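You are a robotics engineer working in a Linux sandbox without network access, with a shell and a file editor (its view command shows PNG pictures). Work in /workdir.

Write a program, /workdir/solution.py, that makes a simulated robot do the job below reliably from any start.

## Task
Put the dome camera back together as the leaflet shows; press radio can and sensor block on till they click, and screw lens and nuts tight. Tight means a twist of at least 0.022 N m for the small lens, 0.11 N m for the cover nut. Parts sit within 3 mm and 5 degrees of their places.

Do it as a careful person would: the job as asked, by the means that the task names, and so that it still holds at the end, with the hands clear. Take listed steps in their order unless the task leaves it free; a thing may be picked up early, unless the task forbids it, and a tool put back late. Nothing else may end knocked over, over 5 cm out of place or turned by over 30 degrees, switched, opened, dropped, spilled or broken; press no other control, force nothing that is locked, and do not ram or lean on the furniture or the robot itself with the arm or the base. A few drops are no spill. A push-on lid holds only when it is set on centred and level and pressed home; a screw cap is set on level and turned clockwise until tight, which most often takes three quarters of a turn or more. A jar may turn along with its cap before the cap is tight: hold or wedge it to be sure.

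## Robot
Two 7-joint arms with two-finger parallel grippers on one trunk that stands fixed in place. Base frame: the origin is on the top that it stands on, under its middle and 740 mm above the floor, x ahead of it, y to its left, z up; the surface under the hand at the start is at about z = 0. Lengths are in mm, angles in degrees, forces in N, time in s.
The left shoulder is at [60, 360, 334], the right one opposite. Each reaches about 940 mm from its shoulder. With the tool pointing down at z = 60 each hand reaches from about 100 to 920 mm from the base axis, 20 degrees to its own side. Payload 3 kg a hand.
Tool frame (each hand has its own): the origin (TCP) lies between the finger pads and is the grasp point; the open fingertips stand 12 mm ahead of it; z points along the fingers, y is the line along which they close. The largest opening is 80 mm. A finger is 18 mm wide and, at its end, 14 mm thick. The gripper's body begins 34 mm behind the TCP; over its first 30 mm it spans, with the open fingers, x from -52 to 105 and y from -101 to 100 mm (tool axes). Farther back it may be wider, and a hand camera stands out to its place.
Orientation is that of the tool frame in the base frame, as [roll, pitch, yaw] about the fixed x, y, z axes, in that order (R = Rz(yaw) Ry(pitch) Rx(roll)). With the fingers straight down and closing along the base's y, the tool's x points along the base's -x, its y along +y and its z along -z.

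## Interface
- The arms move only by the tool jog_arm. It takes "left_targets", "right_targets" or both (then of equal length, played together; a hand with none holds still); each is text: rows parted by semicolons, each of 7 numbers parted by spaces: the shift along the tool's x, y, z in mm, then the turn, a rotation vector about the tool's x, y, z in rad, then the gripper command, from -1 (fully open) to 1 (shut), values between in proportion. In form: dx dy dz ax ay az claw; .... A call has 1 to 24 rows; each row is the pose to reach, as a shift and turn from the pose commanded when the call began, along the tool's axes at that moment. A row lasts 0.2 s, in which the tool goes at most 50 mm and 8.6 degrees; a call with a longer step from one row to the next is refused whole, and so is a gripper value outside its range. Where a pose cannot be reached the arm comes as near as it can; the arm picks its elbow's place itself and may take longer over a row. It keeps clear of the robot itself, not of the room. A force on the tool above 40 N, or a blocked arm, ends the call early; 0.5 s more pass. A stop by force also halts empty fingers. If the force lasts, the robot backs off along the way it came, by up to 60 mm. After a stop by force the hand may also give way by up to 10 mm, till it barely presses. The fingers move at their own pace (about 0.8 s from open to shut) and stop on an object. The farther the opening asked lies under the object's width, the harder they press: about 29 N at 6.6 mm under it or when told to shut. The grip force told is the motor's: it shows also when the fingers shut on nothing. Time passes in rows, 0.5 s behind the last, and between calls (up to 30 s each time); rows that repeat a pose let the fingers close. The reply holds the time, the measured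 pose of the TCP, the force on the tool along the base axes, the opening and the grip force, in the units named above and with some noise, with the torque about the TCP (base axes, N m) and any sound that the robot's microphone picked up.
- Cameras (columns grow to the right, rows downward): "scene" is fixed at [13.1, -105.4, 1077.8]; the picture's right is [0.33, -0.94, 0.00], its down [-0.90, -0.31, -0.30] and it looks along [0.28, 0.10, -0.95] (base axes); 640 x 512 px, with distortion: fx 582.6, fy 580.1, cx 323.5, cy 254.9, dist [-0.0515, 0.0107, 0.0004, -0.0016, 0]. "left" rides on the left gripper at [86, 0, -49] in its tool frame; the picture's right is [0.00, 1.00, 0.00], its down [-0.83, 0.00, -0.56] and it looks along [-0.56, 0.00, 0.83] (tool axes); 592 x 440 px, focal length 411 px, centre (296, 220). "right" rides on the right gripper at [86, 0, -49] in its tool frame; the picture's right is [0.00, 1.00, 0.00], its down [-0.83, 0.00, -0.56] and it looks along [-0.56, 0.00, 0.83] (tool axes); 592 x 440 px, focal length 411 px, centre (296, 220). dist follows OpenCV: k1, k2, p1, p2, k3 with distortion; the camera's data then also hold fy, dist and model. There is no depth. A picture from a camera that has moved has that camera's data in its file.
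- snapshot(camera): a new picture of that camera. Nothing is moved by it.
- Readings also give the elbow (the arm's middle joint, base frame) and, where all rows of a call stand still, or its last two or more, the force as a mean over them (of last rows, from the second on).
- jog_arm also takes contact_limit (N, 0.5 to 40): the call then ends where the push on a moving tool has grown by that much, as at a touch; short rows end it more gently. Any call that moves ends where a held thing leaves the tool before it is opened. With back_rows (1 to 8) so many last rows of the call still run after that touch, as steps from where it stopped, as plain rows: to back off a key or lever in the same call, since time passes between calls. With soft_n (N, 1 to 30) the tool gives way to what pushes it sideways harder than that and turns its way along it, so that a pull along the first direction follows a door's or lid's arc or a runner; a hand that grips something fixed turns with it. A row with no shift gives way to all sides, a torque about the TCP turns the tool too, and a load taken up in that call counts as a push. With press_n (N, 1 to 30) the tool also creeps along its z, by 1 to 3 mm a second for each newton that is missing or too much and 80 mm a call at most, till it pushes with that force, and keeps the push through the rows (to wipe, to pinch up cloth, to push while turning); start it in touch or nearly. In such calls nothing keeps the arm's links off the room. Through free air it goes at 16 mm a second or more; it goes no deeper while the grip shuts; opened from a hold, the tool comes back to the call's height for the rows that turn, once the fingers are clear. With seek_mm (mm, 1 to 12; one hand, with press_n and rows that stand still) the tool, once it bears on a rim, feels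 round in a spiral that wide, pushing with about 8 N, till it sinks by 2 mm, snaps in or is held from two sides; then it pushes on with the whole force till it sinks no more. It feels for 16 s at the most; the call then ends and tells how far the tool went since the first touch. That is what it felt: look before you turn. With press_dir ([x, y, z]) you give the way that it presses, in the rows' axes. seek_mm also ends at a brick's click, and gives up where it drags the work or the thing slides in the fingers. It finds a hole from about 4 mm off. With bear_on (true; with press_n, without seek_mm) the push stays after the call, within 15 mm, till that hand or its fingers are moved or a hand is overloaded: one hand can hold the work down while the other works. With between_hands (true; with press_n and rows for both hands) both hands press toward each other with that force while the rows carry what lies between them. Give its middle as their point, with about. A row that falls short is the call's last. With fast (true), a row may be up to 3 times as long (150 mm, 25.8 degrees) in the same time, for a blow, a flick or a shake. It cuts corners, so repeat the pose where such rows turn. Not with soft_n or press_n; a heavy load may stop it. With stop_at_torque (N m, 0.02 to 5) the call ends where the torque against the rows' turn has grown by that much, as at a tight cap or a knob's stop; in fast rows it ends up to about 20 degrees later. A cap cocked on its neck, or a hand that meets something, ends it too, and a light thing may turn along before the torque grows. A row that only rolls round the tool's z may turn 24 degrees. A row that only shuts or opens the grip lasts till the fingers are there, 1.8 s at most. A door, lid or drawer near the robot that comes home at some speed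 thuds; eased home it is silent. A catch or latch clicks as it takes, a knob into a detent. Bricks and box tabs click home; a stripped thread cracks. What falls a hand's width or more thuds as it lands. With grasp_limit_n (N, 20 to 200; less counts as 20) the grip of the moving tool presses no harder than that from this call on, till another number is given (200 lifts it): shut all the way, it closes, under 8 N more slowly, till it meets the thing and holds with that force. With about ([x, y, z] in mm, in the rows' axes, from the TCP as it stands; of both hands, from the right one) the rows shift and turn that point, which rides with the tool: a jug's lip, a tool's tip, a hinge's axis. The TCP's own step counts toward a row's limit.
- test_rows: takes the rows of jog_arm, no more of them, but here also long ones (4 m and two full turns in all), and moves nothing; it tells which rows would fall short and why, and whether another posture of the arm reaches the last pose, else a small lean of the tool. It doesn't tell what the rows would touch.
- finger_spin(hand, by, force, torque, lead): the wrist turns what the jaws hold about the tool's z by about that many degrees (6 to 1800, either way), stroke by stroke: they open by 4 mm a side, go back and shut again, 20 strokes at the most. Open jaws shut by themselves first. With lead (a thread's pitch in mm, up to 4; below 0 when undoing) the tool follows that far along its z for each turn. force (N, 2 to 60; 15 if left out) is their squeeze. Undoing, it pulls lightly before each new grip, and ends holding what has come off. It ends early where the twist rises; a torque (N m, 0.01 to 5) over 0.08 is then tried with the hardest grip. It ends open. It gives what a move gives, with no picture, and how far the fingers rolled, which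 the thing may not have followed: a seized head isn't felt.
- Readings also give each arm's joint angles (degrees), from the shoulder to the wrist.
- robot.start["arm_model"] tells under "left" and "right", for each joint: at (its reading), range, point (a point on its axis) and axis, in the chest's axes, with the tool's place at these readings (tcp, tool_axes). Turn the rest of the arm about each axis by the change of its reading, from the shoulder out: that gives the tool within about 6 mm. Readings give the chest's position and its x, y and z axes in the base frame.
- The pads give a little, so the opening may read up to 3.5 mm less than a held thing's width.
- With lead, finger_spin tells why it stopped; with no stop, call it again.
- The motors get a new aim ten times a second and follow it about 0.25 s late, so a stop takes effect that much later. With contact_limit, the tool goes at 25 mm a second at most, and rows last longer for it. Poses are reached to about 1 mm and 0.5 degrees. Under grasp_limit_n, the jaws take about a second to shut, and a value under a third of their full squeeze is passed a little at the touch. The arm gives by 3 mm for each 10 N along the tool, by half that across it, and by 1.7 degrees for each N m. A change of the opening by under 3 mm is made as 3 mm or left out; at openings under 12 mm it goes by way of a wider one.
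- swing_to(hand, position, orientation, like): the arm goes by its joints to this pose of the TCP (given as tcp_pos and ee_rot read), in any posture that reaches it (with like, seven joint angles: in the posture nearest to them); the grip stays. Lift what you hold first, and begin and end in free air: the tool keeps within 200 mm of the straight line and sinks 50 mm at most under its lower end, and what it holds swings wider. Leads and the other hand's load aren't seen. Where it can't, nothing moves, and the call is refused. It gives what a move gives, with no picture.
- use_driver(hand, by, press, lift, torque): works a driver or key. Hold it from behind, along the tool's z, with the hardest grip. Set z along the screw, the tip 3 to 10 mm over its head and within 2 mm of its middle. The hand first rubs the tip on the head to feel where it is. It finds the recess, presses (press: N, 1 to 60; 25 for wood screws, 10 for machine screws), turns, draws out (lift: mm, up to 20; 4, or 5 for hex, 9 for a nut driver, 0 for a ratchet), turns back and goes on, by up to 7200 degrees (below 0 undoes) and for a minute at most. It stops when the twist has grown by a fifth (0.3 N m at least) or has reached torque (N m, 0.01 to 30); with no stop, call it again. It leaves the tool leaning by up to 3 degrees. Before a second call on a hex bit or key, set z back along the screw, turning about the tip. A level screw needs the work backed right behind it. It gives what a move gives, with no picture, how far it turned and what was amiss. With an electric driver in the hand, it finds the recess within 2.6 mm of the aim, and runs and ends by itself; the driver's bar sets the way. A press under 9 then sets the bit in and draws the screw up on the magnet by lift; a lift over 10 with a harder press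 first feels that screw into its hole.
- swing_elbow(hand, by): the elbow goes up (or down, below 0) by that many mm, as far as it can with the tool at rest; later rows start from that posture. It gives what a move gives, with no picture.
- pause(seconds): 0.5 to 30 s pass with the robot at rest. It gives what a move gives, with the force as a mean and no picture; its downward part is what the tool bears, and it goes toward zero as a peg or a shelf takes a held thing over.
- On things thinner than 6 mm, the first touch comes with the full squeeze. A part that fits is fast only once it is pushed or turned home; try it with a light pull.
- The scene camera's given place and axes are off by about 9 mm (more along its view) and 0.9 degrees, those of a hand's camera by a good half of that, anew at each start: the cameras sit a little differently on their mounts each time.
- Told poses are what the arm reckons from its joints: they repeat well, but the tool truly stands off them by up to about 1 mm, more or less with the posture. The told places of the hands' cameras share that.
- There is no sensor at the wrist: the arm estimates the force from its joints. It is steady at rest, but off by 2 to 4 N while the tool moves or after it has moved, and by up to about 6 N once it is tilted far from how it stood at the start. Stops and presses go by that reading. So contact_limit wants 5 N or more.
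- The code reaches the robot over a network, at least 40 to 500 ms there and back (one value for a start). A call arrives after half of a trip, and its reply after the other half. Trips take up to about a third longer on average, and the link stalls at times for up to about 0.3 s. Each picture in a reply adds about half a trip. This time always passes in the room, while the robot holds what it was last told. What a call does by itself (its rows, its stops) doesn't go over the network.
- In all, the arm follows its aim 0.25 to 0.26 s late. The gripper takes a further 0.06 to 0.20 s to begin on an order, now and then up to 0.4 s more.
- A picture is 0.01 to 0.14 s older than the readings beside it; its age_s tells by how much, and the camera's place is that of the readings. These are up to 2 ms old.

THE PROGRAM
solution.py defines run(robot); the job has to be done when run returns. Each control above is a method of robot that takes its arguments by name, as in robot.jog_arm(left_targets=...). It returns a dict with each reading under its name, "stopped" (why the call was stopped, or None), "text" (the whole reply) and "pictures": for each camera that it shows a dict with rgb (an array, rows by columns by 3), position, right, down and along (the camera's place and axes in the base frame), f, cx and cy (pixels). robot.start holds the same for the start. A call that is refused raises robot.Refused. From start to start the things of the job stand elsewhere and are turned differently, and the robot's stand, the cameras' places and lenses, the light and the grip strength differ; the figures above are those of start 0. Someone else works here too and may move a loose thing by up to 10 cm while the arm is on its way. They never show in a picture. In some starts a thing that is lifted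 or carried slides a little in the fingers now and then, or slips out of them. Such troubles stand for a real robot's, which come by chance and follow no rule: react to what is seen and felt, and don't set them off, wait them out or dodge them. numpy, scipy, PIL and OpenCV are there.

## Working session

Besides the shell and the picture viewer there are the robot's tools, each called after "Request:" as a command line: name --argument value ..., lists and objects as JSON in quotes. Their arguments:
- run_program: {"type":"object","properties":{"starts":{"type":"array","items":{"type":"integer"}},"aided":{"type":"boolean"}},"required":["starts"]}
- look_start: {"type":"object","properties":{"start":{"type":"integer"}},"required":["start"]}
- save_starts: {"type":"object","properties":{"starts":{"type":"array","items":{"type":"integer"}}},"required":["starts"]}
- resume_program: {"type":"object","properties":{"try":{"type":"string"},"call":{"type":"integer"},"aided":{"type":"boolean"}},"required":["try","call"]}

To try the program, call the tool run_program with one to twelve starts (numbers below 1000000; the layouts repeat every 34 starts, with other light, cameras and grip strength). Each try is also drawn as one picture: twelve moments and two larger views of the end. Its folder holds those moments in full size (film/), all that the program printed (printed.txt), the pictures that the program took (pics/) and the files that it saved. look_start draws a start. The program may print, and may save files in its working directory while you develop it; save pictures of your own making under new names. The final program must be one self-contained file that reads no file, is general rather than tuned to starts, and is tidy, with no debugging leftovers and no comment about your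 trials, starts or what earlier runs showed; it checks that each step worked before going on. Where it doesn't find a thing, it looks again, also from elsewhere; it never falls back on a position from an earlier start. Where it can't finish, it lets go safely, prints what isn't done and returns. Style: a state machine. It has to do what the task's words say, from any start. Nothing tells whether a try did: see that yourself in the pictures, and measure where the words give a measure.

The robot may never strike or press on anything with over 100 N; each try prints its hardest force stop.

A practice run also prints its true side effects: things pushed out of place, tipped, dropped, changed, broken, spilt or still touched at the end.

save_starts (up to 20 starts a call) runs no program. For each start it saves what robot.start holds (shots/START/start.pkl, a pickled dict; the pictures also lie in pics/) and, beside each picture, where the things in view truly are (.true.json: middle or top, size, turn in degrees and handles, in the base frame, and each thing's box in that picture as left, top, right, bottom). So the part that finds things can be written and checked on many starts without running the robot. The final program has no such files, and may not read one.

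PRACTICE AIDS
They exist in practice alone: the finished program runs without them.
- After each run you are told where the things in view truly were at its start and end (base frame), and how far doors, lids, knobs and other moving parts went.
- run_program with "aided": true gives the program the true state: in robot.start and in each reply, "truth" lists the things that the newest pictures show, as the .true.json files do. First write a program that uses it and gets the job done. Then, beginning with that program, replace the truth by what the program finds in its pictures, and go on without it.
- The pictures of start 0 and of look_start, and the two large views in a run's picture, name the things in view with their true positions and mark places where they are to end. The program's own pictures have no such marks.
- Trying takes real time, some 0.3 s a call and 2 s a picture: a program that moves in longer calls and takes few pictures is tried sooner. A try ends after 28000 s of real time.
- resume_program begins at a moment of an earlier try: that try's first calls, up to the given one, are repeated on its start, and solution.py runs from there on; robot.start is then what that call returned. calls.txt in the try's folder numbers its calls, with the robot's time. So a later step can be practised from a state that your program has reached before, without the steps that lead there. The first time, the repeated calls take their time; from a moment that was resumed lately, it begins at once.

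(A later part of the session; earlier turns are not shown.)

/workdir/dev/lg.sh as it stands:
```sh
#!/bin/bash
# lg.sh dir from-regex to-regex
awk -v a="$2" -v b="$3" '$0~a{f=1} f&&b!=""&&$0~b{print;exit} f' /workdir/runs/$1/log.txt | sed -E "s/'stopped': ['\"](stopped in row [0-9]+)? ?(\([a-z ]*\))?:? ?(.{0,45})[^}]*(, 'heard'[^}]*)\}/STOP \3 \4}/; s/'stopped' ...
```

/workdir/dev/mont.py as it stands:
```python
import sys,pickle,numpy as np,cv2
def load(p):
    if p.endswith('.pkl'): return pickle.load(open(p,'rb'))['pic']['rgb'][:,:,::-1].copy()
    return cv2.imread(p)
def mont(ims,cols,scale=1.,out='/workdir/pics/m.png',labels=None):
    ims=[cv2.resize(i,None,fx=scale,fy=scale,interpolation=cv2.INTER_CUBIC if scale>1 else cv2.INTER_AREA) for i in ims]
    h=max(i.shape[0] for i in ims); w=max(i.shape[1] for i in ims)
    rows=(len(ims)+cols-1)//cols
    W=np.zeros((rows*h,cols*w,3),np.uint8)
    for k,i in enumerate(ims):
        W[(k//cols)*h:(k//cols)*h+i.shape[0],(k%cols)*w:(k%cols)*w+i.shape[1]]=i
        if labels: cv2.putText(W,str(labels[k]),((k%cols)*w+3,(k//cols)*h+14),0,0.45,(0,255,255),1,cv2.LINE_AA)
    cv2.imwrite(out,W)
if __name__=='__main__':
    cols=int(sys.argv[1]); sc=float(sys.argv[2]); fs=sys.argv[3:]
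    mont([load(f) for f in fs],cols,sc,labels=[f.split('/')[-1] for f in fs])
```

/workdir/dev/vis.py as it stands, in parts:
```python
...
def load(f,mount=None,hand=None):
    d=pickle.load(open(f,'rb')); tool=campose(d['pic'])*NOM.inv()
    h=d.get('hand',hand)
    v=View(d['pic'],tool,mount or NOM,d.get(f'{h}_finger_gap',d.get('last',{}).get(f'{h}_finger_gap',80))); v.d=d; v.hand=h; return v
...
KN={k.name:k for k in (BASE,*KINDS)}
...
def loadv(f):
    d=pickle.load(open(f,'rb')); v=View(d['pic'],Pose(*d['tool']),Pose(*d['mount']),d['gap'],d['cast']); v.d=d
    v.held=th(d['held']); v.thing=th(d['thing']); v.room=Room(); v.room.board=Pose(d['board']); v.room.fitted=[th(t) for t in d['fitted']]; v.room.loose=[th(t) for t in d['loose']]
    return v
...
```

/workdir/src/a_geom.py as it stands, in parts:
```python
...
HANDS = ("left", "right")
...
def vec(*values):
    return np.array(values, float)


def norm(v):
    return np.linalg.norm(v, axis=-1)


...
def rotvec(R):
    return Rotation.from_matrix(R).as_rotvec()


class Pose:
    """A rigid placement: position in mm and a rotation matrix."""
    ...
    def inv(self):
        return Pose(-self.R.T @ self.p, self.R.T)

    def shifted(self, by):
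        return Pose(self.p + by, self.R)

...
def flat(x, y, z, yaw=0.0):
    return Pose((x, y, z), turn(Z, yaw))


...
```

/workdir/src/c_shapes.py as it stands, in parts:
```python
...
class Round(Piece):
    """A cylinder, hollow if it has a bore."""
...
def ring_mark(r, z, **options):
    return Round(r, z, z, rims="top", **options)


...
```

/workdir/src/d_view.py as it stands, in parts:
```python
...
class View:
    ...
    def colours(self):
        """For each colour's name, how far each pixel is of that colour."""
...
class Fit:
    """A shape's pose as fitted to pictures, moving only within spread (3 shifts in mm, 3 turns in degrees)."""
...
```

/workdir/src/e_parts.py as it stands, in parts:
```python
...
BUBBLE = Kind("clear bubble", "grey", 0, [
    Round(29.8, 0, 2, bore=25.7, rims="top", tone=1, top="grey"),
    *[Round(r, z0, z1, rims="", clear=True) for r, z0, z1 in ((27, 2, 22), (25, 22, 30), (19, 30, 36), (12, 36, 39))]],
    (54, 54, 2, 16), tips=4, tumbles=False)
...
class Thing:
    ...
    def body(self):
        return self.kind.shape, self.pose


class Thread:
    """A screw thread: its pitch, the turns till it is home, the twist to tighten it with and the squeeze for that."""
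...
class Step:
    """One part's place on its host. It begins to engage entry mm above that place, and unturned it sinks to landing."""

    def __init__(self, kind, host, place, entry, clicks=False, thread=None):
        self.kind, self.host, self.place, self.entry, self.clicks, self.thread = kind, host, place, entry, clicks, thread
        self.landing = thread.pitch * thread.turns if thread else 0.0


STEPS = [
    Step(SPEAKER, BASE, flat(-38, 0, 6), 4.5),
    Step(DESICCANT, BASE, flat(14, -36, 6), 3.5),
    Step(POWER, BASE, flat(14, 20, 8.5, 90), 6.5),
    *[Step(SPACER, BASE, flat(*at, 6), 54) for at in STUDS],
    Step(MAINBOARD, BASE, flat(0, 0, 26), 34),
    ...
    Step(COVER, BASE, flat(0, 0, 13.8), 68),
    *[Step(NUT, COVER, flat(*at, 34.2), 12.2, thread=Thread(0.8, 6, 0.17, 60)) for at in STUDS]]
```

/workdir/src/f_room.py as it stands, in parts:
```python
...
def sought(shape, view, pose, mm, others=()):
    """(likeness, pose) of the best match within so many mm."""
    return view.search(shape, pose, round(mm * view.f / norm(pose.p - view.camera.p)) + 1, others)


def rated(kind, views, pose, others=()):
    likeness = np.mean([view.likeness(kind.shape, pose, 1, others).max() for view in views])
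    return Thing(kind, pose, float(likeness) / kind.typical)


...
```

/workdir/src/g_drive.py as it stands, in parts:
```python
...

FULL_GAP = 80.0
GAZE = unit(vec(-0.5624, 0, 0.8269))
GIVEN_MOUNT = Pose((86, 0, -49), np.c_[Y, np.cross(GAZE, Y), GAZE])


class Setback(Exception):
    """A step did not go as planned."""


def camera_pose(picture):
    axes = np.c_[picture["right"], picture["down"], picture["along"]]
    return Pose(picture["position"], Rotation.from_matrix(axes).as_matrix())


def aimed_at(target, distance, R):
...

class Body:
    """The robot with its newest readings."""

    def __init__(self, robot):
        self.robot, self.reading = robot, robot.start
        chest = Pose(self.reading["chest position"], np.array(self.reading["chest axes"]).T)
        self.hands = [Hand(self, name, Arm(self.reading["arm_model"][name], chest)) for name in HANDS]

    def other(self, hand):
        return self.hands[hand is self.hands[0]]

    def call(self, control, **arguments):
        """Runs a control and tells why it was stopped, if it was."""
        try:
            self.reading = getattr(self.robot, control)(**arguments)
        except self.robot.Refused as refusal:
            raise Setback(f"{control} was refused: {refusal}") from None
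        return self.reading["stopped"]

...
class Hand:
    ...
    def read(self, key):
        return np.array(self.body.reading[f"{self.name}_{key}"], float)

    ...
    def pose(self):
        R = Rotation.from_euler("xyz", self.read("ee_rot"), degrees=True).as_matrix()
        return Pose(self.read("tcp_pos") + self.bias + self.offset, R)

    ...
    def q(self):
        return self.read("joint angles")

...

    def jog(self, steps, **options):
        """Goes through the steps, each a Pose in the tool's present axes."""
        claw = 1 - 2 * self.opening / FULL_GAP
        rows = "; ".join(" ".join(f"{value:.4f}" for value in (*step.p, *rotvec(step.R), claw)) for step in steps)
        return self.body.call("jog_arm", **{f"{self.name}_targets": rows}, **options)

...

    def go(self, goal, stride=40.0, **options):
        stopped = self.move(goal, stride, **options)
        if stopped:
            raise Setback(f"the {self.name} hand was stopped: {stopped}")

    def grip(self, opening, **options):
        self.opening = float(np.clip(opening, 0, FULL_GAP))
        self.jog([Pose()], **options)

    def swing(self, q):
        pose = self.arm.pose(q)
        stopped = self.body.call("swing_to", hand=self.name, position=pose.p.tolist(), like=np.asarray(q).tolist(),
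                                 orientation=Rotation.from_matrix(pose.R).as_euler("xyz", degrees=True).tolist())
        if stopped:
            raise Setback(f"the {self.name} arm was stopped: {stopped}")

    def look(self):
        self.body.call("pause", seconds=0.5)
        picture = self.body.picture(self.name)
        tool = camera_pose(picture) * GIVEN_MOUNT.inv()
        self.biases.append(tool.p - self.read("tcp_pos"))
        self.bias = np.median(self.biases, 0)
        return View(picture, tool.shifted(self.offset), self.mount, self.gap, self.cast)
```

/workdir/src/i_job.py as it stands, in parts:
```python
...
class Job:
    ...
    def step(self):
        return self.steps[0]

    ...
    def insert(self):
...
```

```bash
cd /workdir; FULL=1 W=260 dev/lg.sh 017_start1 "TOUCH height 5.08" "FINISH" | grep -v "  fit" | sed -E 's/ r\[([^,]*), ([^,]*), ([^]]*)\]/ r\1,\2,\3/; s/TRUTH.{0,400}\(\[(26[^)]*)\).*/T \1/' | cut -c1-190 | head -70; tail -22 runs/017_start1/log.txt | cut -c1-200; ls runs/017_start1; tail -5 runs/017_start1/calls.txt
```

```text
  TOUCH height 5.087847132883596
SCREW [cover nut] real 1405
  T 265.0, -105.0, 68.0], -68.0, 0, [61.0, 75.0]
  allow None [ 65.9  20.6   0.3 135.1   0.4  24.7   4.7]
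  #724 1348.3 jog_a l  p[ 265.6 -104.2   77.2] r-179.8,-0.4,118.9 F[-0.9, 2.2, 2.9] T[-0.25, -0.17, 0.03] g26.7/0.1 
  #725 1349.9 jog_a l  p[ 265.8 -104.5   76.9] r179.9,-0.5,-130.6 F[-0.5, 0.5, 1.2] T[-0.1, -0.29, 0.15] g26.7/0.1 
  #726 1351.1 jog_a l  p[ 265.8 -104.3   76.8] r179.9,-0.4,-130.9 F[-1.5, 1.2, 1.7] T[-0.11, -0.27, 0.16] g18.9/30.7 
  #727 1353.8 jog_a l  p[ 265.5 -104.2   76.5] r-179.8,0.4,8.6 F[-4.0, 4.6, 2.7] T[-0.07, -0.32, 0.1] g18.9/31.0 
  T 265.0, -105.0, 68.0], 73.0, 0, [61.0, 75.0]
  allow [150.0, -260.0] [ 42.2  22.6  21.7 134.7 -18.5  25.7 -92.3]
  #729 1355.5 jog_a l  p[ 265.9 -104.9   76.8] r-179.9,0.4,9.0 F[-2.2, 1.5, 0.8] T[-0.12, -0.3, 0.08] g26.9/0.0 
  #730 1358.1 jog_a l  p[ 265.4 -104.4   76.5] r180.0,-0.4,-130.6 F[-1.2, 0.7, 1.0] T[-0.01, -0.25, 0.0] g26.9/0.0 
  #731 1359.3 jog_a l  p[ 265.3 -104.2   76.3] r-180.0,-0.4,-131.0 F[-1.8, 1.5, 1.1] T[0.03, -0.23, 0.03] g19.0/30.7 
  #732 1361.9 jog_a l  p[ 265.2 -104.3   76. ] r-179.9,0.3,8.8 F[-2.2, 3.1, 1.4] T[0.0, -0.15, 0.1] g19.0/31.1 
  T 265.0, -105.0, 67.0], -147.0, 0, [60.0, 74.0]
  #734 1363.1 jog_a l  p[ 265.2 -104.6   76.1] r180.0,0.3,8.8 F[-0.2, 1.1, 0.5] T[-0.08, -0.14, 0.04] g27.0/0.0 
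  #735 1364.7 jog_a l  p[ 266.1 -104.9   76.4] r-179.7,-0.1,119.4 F[-0.8, 1.8, 0.7] T[-0.18, -0.19, 0.07] g27.0/0.1 
  #736 1394.3 finge l {'by': 500, 'force': 20, 'torque': 0.16, 'lead': 0.8} p[ 264.2 -103.7   75.9] r-179.9,-0.2,-20.9 F[-0.4, 2.3, 1.3] T[-0.27, -0.13, 0.01] g31.2/0.0 {'fingers rolled': 50
     TEXT stops so far: 1, the hardest at 44 N | fingers rolled: 500.0 | strokes: 4
  SPIN height 3.7878471328835985
  T 264.0, -104.0, 66.0], 76.0, 0, [59.0, 73.0]
  #738 1433.5 finge l {'by': 500, 'force': 20, 'torque': 0.16, 'lead': 0.8} p[ 264.2 -103.3   75.2] r-179.8,0.1,18.6 F[-0.8, 1.0, 0.7] T[-0.06, -0.31, 0.04] g30.7/0.1 {'fingers rolled': 500.
     TEXT stops so far: 1, the hardest at 44 N | fingers rolled: 500.0 | strokes: 5
  SPIN height 3.0878471328835957
  T 264.0, -104.0, 65.0], -54.0, 0, [58.0, 72.0]
  #740 1463.3 finge l {'by': 500, 'force': 20, 'torque': 0.16, 'lead': 0.8} p[265.  -99.7  75.6] r-179.9,0.2,-121.3 F[-1.6, 1.1, 1.7] T[-0.15, -0.43, 0.0] g29.8/0.1 {'fingers rolled': 500.0,
     TEXT stops so far: 1, the hardest at 44 N | fingers rolled: 500.0 | strokes: 4
  SPIN height 3.4878471328836014
  T 264.0, -101.0, 64.0], 167.0, 0, [57.0, 71.0]
  #742 1498.5 finge l {'by': 500, 'force': 20, 'torque': 0.16, 'lead': 0.8} p[265.2 -98.5  76.1] r-179.6,0.3,14.6 F[0.1, 1.5, 0.3] T[-0.24, -0.08, 0.05] g29.8/0.0 {STOP the twist at the wris
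     TEXT stops so far: 1, the hardest at 44 N | fingers rolled: 256.0 | strokes: 4 | stopped: the twist at the wrist rose to the torque asked for
  SPIN height 3.9878471328836014
  T 265.0, -99.0, 63.0], -91.0, 0, [56.0, 70.0]
  #744 1510.5 finge l {'by': 90, 'force': 20, 'torque': 0.16, 'lead': 0.8} p[264.8 -98.4  76. ] r-179.8,0.3,11.9 F[-0.7, 2.0, 1.0] T[-0.24, -0.25, -0.02] g29.8/0.1 {STOP the twist at the wri
     TEXT stops so far: 1, the hardest at 44 N | fingers rolled: 2.0 | strokes: 2 | stopped: the twist at the wrist rose to the torque asked for
  T 265.0, -99.0, 63.0], -92.0, 0, [56.0, 70.0]
  #746 1526.2 finge l {'by': 90, 'force': 20, 'torque': 0.16, 'lead': 0.8} p[264.8 -98.   76.4] r-179.8,0.6,-23.0 F[-0.8, 0.8, 1.2] T[-0.03, -0.25, 0.14] g30.7/0.1 {STOP the twist at the wri
     TEXT stops so far: 1, the hardest at 44 N | fingers rolled: 59.0 | strokes: 2 | stopped: the twist at the wrist rose to the torque asked for
  T 265.0, -99.0, 63.0], -93.0, 0, [56.0, 70.0]
RELEASE [cover nut] real 2160
  #748 1527.4 jog_a l  p[264.8 -98.   76.4] r-179.8,0.6,-23.0 F[-0.8, 0.8, 1.1] T[-0.03, -0.26, 0.13] g37.8/0.0 
  #749 1528.6 jog_a l  p[264.1 -97.7  88.1] r-179.8,0.5,-23.0 F[-1.2, 0.8, -0.7] T[-0.1, -0.34, -0.04] g37.8/0.1 
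  #750 1529.4 jog_a l  p[264.3 -98.2 112.7] r-179.8,0.5,-23.0 F[0.1, 1.2, -0.7] T[-0.03, -0.06, -0.07] g37.8/0.0 
  #751 1530.6 jog_a l  p[264.2 -98.3 112.5] r-179.8,0.6,-23.0 F[0.1, 1.3, -0.6] T[-0.02, -0.07, -0.07] g80.0/0.1 
VERIFY [cover nut] real 2165
  PIC v045
  REL [-1.35  6.68  4.29] y-141.9 t0.6 [('cover nut', [265.0, -99.0, 63.0], -93.0, 0, [56.0, 70.0]), ('cover nut', [299.0, -554.0, 15.0], -113.0, 0, [8.0, 22.0]), ('cover nut', [359.0, -152.
  free fit [ 265.59 -104.68   55.5 ] y-143.0 t0.0
CHOOSE [cover nut] real 2168
INSPECT [cover nut] real 2168
  #754 1536.2 swing l  p[277.6 208.8 839.8] r179.9,35.0,144.8 F[-1.3, 2.1, 3.1] T[-0.11, 0.02, 0.07] g80.0/0.0 
  #755 1539.2 swing r  p[ 319.8 -564.7  109.5] r179.8,-21.9,149.8 F[-2.6, -0.9, -1.1] T[0.09, -0.22, -0.03] g80.0/0.1 
  PIC v046
  identify cover nut 1 [ 302.14 -554.48    7.47] y-14.1 t10.7 1.3
  #758 1544.5 jog_a r  p[ 320.2 -564.4  113.4] r179.9,-21.9,149.9 F[-2.4, -0.7, -1.9] T[0.27, -0.07, -0.07] g80.0/0.0 
  #759 1547.4 swing r  p[ 388.5 -630.2  253.6] r-179.2,5.7,-132.9 F[-1.2, 0.0, -0.7] T[0.12, 0.08, 0.0] g80.0/0.0 
  #760 1549.7 swing r  p[ 306.4 -585.6  106. ] r179.9,12.3,-80.1 F[-2.5, -0.6, -1.1] T[0.11, -0.11, -0.15] g80.0/0.0 
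  PIC v047
  identify cover nut 2 [ 299.58 -553.23    8.01] y0.0 t0.0 1.0
  recognised True cover nut [ 299.58 -553.23    8.01] y0.0 t0.0 1.0
  plan ('right', True, 19.8, 83, ([ 299.58, -553.23,   24.51]), ([ 0.,  0., -1.]), 211, ([ 263.76, -204.59,   72.48]), ([ 0.,  0., -1.]))
APPROACH [cover nut] real 2200
  #763 1555.3 jog_a r  p[ 306.4 -585.7  113.7] r179.9,12.3,-80.2 F[-0.3, -0.3, -2.3] T[0.14, 0.1, -0.04] g80.0/0.0 
  #764 1558.2 swing r  p[ 300.1 -552.5  112.5] r-179.9,-0.2,-74.9 F[0.3, -0.4, -0.4] T[0.07, 0.09, -0.09] g80.0/0.1 
  PIC v048
  recognised True cover nut [ 299.38 -553.55    7.99] y0.0 t0.0 1.01
  plan ('right', True, 19.8, 88, ([ 299.38, -553.55,   24.49]), ([ 0.,  0., -1.]), 206, ([ 263.76, -204.59,   72.48]), ([ 0.,  0., -1.]))
PICK [cover nut] real 2212
  #767 1561.8 swing r  p[ 300.4 -552.6  112.6] r-180.0,-0.2,-105.0 F[-1.5, 0.7, -1.5] T[-0.18, -0.17, -0.13] g80.0/0.1 
  #768 1564.2 jog_a r  p[ 299.  -553.1   49.9] r-180.0,0.0,-104.8 F[-1.2, -0.2, -2.1] T[0.01, -0.04, 0.02] g29.4/0.1 
  #763 1555.3 jog_a r  p[ 306.4 -585.7  113.7] r[179.9, 12.3, -80.2] F[-0.3, -0.3, -2.3] T[0.14, 0.1, -0.04] g80.0/0.0 
  #764 1558.2 swing r  p[ 300.1 -552.5  112.5] r[-179.9, -0.2, -74.9] F[0.3, -0.4, -0.4] T[0.07, 0.09, -0.09] g80.0/0.1 
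  #765 1559.3 pause r {'seconds': 0.5} p[ 300.3 -552.5  112.6] r[-179.9, -0.2, -74.9] F[0.1, -0.2, -0.3] T[0.05, 0.08, -0.08] g80.0/0.1 
  PIC v048
  recognised True cover nut [ 299.38 -553.55    7.99] y0.0 t0.0 1.01
  plan ('right', True, 19.8, 88, array([ 299.38, -553.55,   24.49]), array([ 0.,  0., -1.]), 206, array([ 263.76, -204.59,   72.48]), array([ 0.,  0., -1.]))
PICK [cover nut] real 2212
  #767 1561.8 swing r  p[ 300.4 -552.6  112.6] r[-180.0, -0.2, -105.0] F[-1.5, 0.7, -1.5] T[-0.18, -0.17, -0.13] g80.0/0.1 
  #768 1564.2 jog_a r  p[ 299.  -553.1   49.9] r[-180.0, 0.0, -104.8] F[-1.2, -0.2, -2.1] T[0.01, -0.04, 0.02] g29.4/0.1 
  #769 1565.6 jog_a r {'contact_limit': 6.0} p[ 299.7 -554.    30.5] r[180.0, 0.1, -104.9] F[-0.8, -0.4, -0.4] T[0.05, 0.17, 0.1] g29.4/0.1 
  #770 1566.8 jog_a r {'contact_limit': 6.0} p[ 298.4 -553.5   25. ] r[-180.0, 0.0, -105.4] F[-1.0, -1.5, -1.5] T[0.19, -0.05, 0.02] g29.4/0.0 
  #771 1567.9 pause r {'seconds': 0.5} p[ 298.6 -553.4   25.1] r[-180.0, 0.1, -105.4] F[-1.1, -1.4, -1.6] T[0.18, -0.06, 0.02] g29.4/0.1 
  #772 1569.0 jog_a r  p[ 298.6 -553.4   25. ] r[-180.0, 0.1, -105.4] F[-1.2, -1.3, -1.6] T[0.17, -0.06, 0.02] g18.7/30.7 
  #773 1570.2 jog_a r  p[ 299.  -553.1   34.5] r[180.0, 0.1, -105.3] F[-1.4, -0.1, -1.9] T[0.0, -0.18, 0.04] g18.7/31.3 
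  #774 1571.6 jog_a r  p[ 299.  -553.8  120.3] r[-180.0, 0.1, -105.4] F[-3.5, 0.6, -3.5] T[-0.01, -0.24, -0.1] g18.7/30.9 
CARRY [cover nut] real 2237
  !! swing_to swing_to was refused: it found no way there; nothing moved
  SETBACK swing_to was refused: it found no way there; nothing moved
RECOVER [cover nut] real 2238
  #775 1572.6 jog_a l  p[277.4 208.9 839.9] r[179.9, 35.0, 144.8] F[-1.1, 2.5, 2.4] T[-0.05, 0.05, 0.0] g80.0/0.0 
  #776 1573.4 jog_a l  p[277.5 208.9 839.9] r[179.9, 35.0, 144.8] F[-1.1, 2.4, 2.4] T[-0.04, 0.05, 0.0] g80.0/0.0 
FINISH [cover nut] real 2245
calls.txt
film
film.png
log.txt
pics
printed.txt
solution.py
state07.pkl
state08.pkl
state09.pkl
state10.pkl
state11.pkl
state12.pkl
state13.pkl
state14.pkl
state15.pkl
state16.pkl
state17.pkl
v001.pkl
v002.pkl
v003.pkl
v004.pkl
v005.pkl
v006.pkl
v007.pkl
v008.pkl
v009.pkl
v010.pkl
v011.pkl
v012.pkl
v013.pkl
v014.pkl
v015.pkl
v016.pkl
v017.pkl
v018.pkl
v019.pkl
v020.pkl
v021.pkl
v022.pkl
v023.pkl
v024.pkl
v025.pkl
v026.pkl
v027.pkl
v028.pkl
v029.pkl
v030.pkl
v031.pkl
v032.pkl
v033.pkl
v034.pkl
v035.pkl
v036.pkl
v037.pkl
v038.pkl
v039.pkl
v040.pkl
v041.pkl
v042.pkl
v043.pkl
v044.pkl
v045.pkl
v046.pkl
v047.pkl
v048.pkl
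772 1569.0 s jog_arm
773 1570.2 s jog_arm
774 1571.6 s jog_arm
775 1572.6 s jog_arm
776 1573.4 s jog_arm
```

```bash
cd /workdir/dev; cat > t23.py <<'E'
from vis import *
for run in sys.argv[1:]:
  for f in sorted(glob.glob(f'../runs/{run}/v*.pkl')):
    d=pickle.load(open(f,'rb'))
    if d['state']!='align': continue
    v=loadv(f); held=v.held; step=STEPS[d['step']]; kind=KN[held.kind.name]
    fits=[Fit(kind.shape,[v],v.tool*held.pose.shifted(s*Z),(0.04,0.2,1,0,0.05,0.5),(5,4,3,2),axes=v.tool.R) for s in np.arange(0,9,1.5)]
    b=max(fits,key=lambda f:f.support)
    host=[t for t in v.room.fitted if t.kind is step.host][0]
    others=[t.body for t in v.room.fitted if t is not host]+[(kind.shape,b.pose)]
    t0=time.time(); l,p=sought(host.kind.shape,v,host.pose,10,others)
    h=Fit(host.kind.shape,[v],p,(1,1,0.05,0,0,0.5),(6,4,3,2),others); h0=Fit(host.kind.shape,[v],host.pose,(1,1,0.05,0,0,0.5),(6,4,3,2),others)
    w=Fit(host.kind.shape,[v],host.pose.shifted(vec(14,9,0)),(1,1,0.05,0,0,0.5),(6,4,3,2),others)
    print(f[-19:-4],'%-9s held %.2f n%d rated %.2f worst %.2f'%(kind.name[-9:],b.support,b.count,rated(kind,[v],b.pose).score,min(f.support for f in fits)),(v.tool.R.T@(b.pose.p-(v.tool*held.pose).p)).round(1),'| %-6s like %.2f'%(host.kind.name[-6:],l),(p.p-host.pose.p)[:2].round(1),'sup %.2f n%d'%(h.support,h.count),(h.pose.p-host.pose.p)[:2].round(1),'plain %.2f'%h0.support,(h0.pose.p-host.pose.p)[:2].round(1),'wrong %.2f'%w.support)
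E
python3 - <<'E'
import re
s=open('/workdir/src/e_parts.py').read()
s=s.replace('''    Round(29.8, 0, 2, bore=25.7, rims="top", tone=1, top="grey"),
''','''    Round(29.8, 0, 2, bore=25.7, rims="foot", top="grey"), ring_mark(25.7, 2, tone=-1),
''')
open('/workdir/src/e_parts.py','w').write(s)
E
python3 t23.py 011_start1 011_start22 011_start14 017_start1
```

```text
011_start1/v026 udspeaker held 0.68 n134 rated 0.90 worst 0.10 [ 0.  0. -0.] | e base like 0.50 [ 0.8 -0.7] sup 0.53 n614 [ 0.4 -0.4] plain 0.53 [ 0.4 -0.4] wrong 0.07
011_start1/v032 ant block held 0.89 n77 rated 1.10 worst 0.23 [-0.   0.1 -0.2] | e base like 0.52 [0.4 0.6] sup 0.59 n840 [0.2 0.4] plain 0.59 [0.2 0.4] wrong 0.06
011_start1/v036 wer board held 0.77 n138 rated 0.90 worst 0.24 [ 0.   0.  -0.2] | e base like 0.50 [-1.1 -1. ] sup 0.61 n792 [-0.8 -0.5] plain 0.61 [-0.8 -0.5] wrong 0.08
011_start1/v041 ss spacer held 0.88 n72 rated 1.15 worst 0.26 [-0.  -0.  -0.2] | e base like 0.57 [-0.1  0.8] sup 0.69 n683 [0.5 0.9] plain 0.68 [0.5 0.9] wrong 0.12
011_start1/v046 ss spacer held 0.83 n80 rated 1.15 worst 0.17 [-0.   0.1  0.1] | e base like 0.63 [-0.8 -0.5] sup 0.64 n741 [-0.6 -0.4] plain 0.64 [-0.6 -0.4] wrong 0.06
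011_start1/v051 ss spacer held 0.89 n82 rated 1.11 worst 0.32 [ 0.   0.  -0.1] | e base like 0.58 [ 0.5 -0.2] sup 0.61 n834 [ 0.5 -0.3] plain 0.61 [ 0.5 -0.3] wrong 0.07
011_start1/v055 mainboard held 0.72 n434 rated 1.07 worst 0.16 [-0.   0.1 -0.4] | e base like 0.77 [-0.8  0.5] sup 0.75 n419 [-0.5  0.3] plain 0.75 [-0.5  0.3] wrong 0.07
011_start1/v059 sor block held 0.87 n123 rated 0.66 worst 0.31 [ 0.   0.  -0.1] | nboard like 0.47 [0.4 0.3] sup 0.70 n318 [0.4 0.6] plain 0.66 [0.1 0.4] wrong 0.29
11_start22/v023 udspeaker held 0.70 n141 rated 0.89 worst 0.07 [ 0.  -0.3 -0.1] | e base like 0.52 [-0.4  0.3] sup 0.58 n642 [-0.3  0.1] plain 0.58 [-0.3  0.1] wrong 0.06
11_start22/v031 ant block held 0.71 n81 rated 1.02 worst 0.21 [ 0.  -0.1  0.2] | e base like 0.44 [0.7 0.1] sup 0.60 n822 [ 0.7 -0.2] plain 0.59 [ 0.7 -0.2] wrong 0.09
11_start22/v035 wer board held 0.74 n145 rated 0.58 worst 0.21 [-0.  -0.1  0.1] | e base like 0.41 [-0.3  0.3] sup 0.53 n941 [-0.2  0.3] plain 0.53 [-0.2  0.3] wrong 0.09
11_start22/v040 ss spacer held 0.77 n81 rated 1.17 worst 0.23 [-0.  -0.3 -0.2] | e base like 0.58 [-0.2 -1. ] sup 0.74 n624 [-0.3 -0.8] plain 0.73 [-0.3 -0.8] wrong 0.12
11_start22/v045 ss spacer held 0.80 n67 rated 1.14 worst 0.20 [-0.  -0.  -0.7] | e base like 0.58 [0.4 0.6] sup 0.64 n717 [0.3 0.6] plain 0.64 [0.3 0.6] wrong 0.09
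11_start22/v050 ss spacer held 0.83 n82 rated 1.13 worst 0.30 [-0.  -0.2 -0.4] | e base like 0.58 [-0.1  0.6] sup 0.67 n714 [-0.2  0.3] plain 0.68 [-0.2  0.3] wrong 0.06
11_start22/v055 mainboard held 0.69 n413 rated 1.13 worst 0.16 [-0.1 -0.1 -0.7] | e base like 0.71 [ 0.5 -0.8] sup 0.68 n483 [ 0.3 -0.6] plain 0.69 [ 0.3 -0.6] wrong 0.07
11_start22/v059 sor block held 0.85 n151 rated 0.78 worst 0.28 [-0.  -0.1 -0. ] | nboard like 0.35 [ 0.  -0.4] sup 0.66 n329 [ 0.1 -0.2] plain 0.67 [ 0.1 -0.1] wrong 0.18
11_start14/v023 udspeaker held 0.80 n95 rated 1.09 worst 0.08 [ 0.   0.  -0.5] | e base like 0.53 [ 0.2 -0.2] sup 0.60 n995 [ 0.  -0.2] plain 0.59 [ 0.  -0.2] wrong 0.05
017_start1/v003 sor block held 0.86 n122 rated 0.65 worst 0.29 [-0.   0.  -0.4] | nboard like 0.48 [-0.   0.3] sup 0.63 n324 [-0.   0.3] plain 0.63 [-0.   0.3] wrong 0.29
017_start1/v008 radio can held 0.71 n51 rated 1.24 worst 0.20 [ 0.   0.  -0.4] | nboard like 0.48 [ 0.6 -0.7] sup 0.67 n192 [ 0.6 -0.5] plain 0.67 [ 0.6 -0.5] wrong 0.35
017_start1/v012 mall lens held 0.75 n108 rated 0.62 worst 0.24 [-0.   0.  -0.4] | nboard like 0.54 [-0.3 -0.9] sup 0.84 n186 [-0.3 -0.5] plain 0.85 [-0.2 -0.5] wrong 0.18
017_start1/v016 ared ring held 0.68 n327 rated 0.72 worst 0.14 [-0.  -0.  -0.3] | nboard like 0.59 [-1.6 -0.4] sup 0.75 n201 [-1.2 -0.2] plain 0.75 [-1.1 -0.1] wrong 0.17
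017_start1/v020 lens hood held 0.62 n159 rated 0.75 worst 0.18 [0.  0.  0.2] | nboard like 0.59 [-1.6 -0.4] sup 0.81 n206 [-1.3 -0.2] plain 0.82 [-1.3 -0.2] wrong 0.19
017_start1/v024 ack liner held 0.58 n290 rated 0.62 worst 0.28 [ 0.   0.  -0.3] | nboard like 0.54 [-2.2 -0.2] sup 0.80 n196 [-1.2 -0.3] plain 0.79 [-1.2 -0.3] wrong 0.22
017_start1/v028 ar bubble held 0.72 n296 rated 0.88 worst 0.15 [-0.  0. -0.] |  liner like 0.29 [ 1.3 -0.4] sup 0.71 n292 [ 0.9 -0.2] plain 0.71 [ 0.9 -0.2] wrong 0.30
017_start1/v032 ome cover held 0.69 n490 rated 0.95 worst 0.21 [-0.1  0.2 -0.5] | e base like 0.13 [-0.5 -0.3] sup 1.00 n22 [-0.2 -0.2] plain 1.00 [-0.1 -0.2] wrong 0.00
017_start1/v037 cover nut held 0.74 n79 rated 1.00 worst 0.15 [-0.   0.1 -0.2] |  cover like 0.67 [-0.1  0.3] sup 0.74 n490 [-0.3  0.3] plain 0.74 [-0.3  0.3] wrong 0.12
017_start1/v044 cover nut held 0.54 n101 rated 0.73 worst 0.16 [-0.   0.1 -0.3] |  cover like 0.59 [-0.2 -2.5] sup 0.82 n268 [-0.3 -1.7] plain 0.82 [-0.3 -1.7] wrong 0.06
```

```bash
cd /workdir; cp -r src src_old1; python3 - <<'E'
s=open('src/g_drive.py').read()
a=s.index('class Setback'); b=s.index('def camera_pose')
s=s[:a]+'''class Setback(Exception):
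    """A step did not go as planned."""


class Refusal(Setback):
    """The robot would not make a move."""


'''+s[b:]
s=s.replace('''    """The robot with its newest readings."""

    def __init__(self, robot):
        self.robot, self.reading = robot, robot.start
''','''    """The robot with its newest readings and the sounds that it has heard."""

    def __init__(self, robot):
        self.robot, self.reading, self.heard = robot, robot.start, ""
''')
s=s.replace('''            raise Setback(f"{control} was refused: {refusal}") from None
''','''            raise Refusal(str(refusal)) from None
        self.heard += str(self.reading.get("heard") or "")
''')
a=s.index('    def jog(self'); b=s.index('    def go(self')
s=s[:a]+'''    def jog(self, steps, openings=None, **options):
        """Goes through the steps, each a Pose in the tool's present axes, with an opening for each or the present one."""
        openings = openings or [self.opening] * len(steps)
        self.opening = openings[-1]
        rows = "; ".join(" ".join(f"{value:.4f}" for value in (*step.p, *rotvec(step.R), 1 - 2 * opening / FULL_GAP))
                         for step, opening in zip(steps, openings))
        return self.body.call("jog_arm", **{f"{self.name}_targets": rows}, **options)

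    def move(self, goal, stride=40.0, **options):
        """Goes straight to the goal by so many mm a row; tells why it stopped short, if it did."""
        change = self.pose.inv() * goal
        spin = rotvec(change.R)
        count = max(1, math.ceil(max(norm(change.p) / stride, math.degrees(norm(spin)) / 8)))
        steps = [Pose(share * change.p, cv2.Rodrigues(share * spin)[0]) for share in np.arange(count + 1) / count]
        for first in range(0, count, MOST_ROWS):
            stopped = self.jog([steps[first].inv() * step for step in steps[first + 1:first + 1 + MOST_ROWS]], **options)
            if stopped:
                return stopped
        return None

'''+s[b:]
a=s.index('    def grip(self'); b=s.index('    def swing(self')
s=s[:a]+'''    def grip(self, opening, **options):
        self.jog([Pose()], [float(np.clip(opening, 0, FULL_GAP))], **options)

    def settle(self):
        self.body.call("pause", seconds=0.5)

    def roll_left(self):
        """Degrees of clockwise roll that bring the wrist to the middle of its range."""
        return self.arm.side * (self.arm.range[6].mean() - self.q[6])

    def roll(self, degrees, **options):
        return self.jog(rolling(0, degrees), **options)

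    def stroke(self, back, forth, opening, sink, **options):
        """Opens the fingers, rolls back, shuts them and rolls forth clockwise, which sinks the tool by so many mm."""
        away = [Pose(), *rolling(0, -back, 0, -sink)]
        home = [away[-1], *rolling(-back, forth - back, -sink, 0)]
        return self.jog(away + home, [opening] * len(away) + [0] * len(home), **options)

'''+s[b:]
s=s.replace('''        self.body.call("pause", seconds=0.5)
        picture''','''        self.settle()
        picture''')
s=s.replace('''FULL_GAP = 80.0
''','''FULL_GAP = 80.0
MOST_ROWS, MOST_ROLL = 24, 23.0
''')
s=s.replace('''class Body:''','''def rolling(start, end, start_z=0.0, end_z=0.0):
    """Steps that roll the tool from one angle to another, and move it along its z meanwhile."""
    count = max(1, math.ceil(abs(end - start) / MOST_ROLL))
    return [flat(0, 0, z, angle) for z, angle in np.linspace((start_z, start), (end_z, end), count + 1)[1:]]


class Body:''')
open('src/g_drive.py','w').write(s)

s=open('src/e_parts.py').read()
s=s.replace('''        self.landing = thread.pitch * thread.turns if thread else 0.0
''','''        self.landing = thread.pitch * thread.turns if thread else 1.5 if clicks else 0.0
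''').replace('It begins to engage entry mm above that place, and unturned it sinks to landing.','It begins to engage entry mm above that place, and sinks freely to landing.')
s=s.replace('Thread(0.8, 6, 0.17, 60)','Thread(0.8, 6, 0.16, 60)')
open('src/e_parts.py','w').write(s)
E
python3 - <<'E'
import sys; sys.path.insert(0,'/workdir/dev')
import os; os.chdir('/workdir/dev')
from vis import *
import pickle
st=pickle.load(open('../shots/0/start.pkl','rb'))
print({k:v for k,v in st.items() if k not in('pictures','arm_model','text')})
for h in HANDS: print(st['arm_model'][h]['range'])
v=loadv('../runs/017_start1/v043.pkl'); 
m=v.colours['mat']; im=np.hstack([v.image[:,:,::-1].astype(np.uint8),cv2.cvtColor((m*255).astype(np.uint8),cv2.COLOR_GRAY2BGR)])
cv2.imwrite('../pics/m.png',im)
E
```

```text
{'stopped': None, 'clock': 0.0, 'left_tcp_pos': [446.2, 343.1, 335.7], 'left_ee_rot': [179.9, 0.1, 179.9], 'left_wrist_force': [0.0, 0.0, 0.0], 'left_torque': [0.0, 0.0, 0.0], 'left_finger_gap': 79.9, 'left_gripper_force': 0.1, 'left_joint angles': [1.5, -28.7, 1.0, 146.8, 0.4, 61.8, 2.0], 'left_elbow': [-19.1, 361.1, 651.1], 'right_tcp_pos': [639.1, -220.8, 331.7], 'right_ee_rot': [180.0, 0.0, -180.0], 'right_wrist_force': [0.0, 0.0, 0.0], 'right_torque': [0.0, 0.0, 0.0], 'right_finger_gap': 79.9, 'right_gripper_force': 0.0, 'right_joint angles': [8.6, 8.3, 5.2, 108.1, -0.8, 63.7, 14.1], 'right_elbow': [184.0, -334.0, 634.8], 'chest position': [-0.1, 0.2, 333.9], 'chest axes': [[1.0, 0.0, 0.0], [0.0, 1.0, 0.0], [0.0, 0.0, 1.0]]}
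[[-164.0, 164.0], [-99.0, 99.0], [-164.0, 164.0], [6.0, 174.0], [-164.0, 164.0], [-33.0, 179.0], [-209.0, 119.0]]
[[-164.0, 164.0], [-99.0, 99.0], [-164.0, 164.0], [6.0, 174.0], [-164.0, 164.0], [-33.0, 179.0], [-209.0, 119.0]]
```

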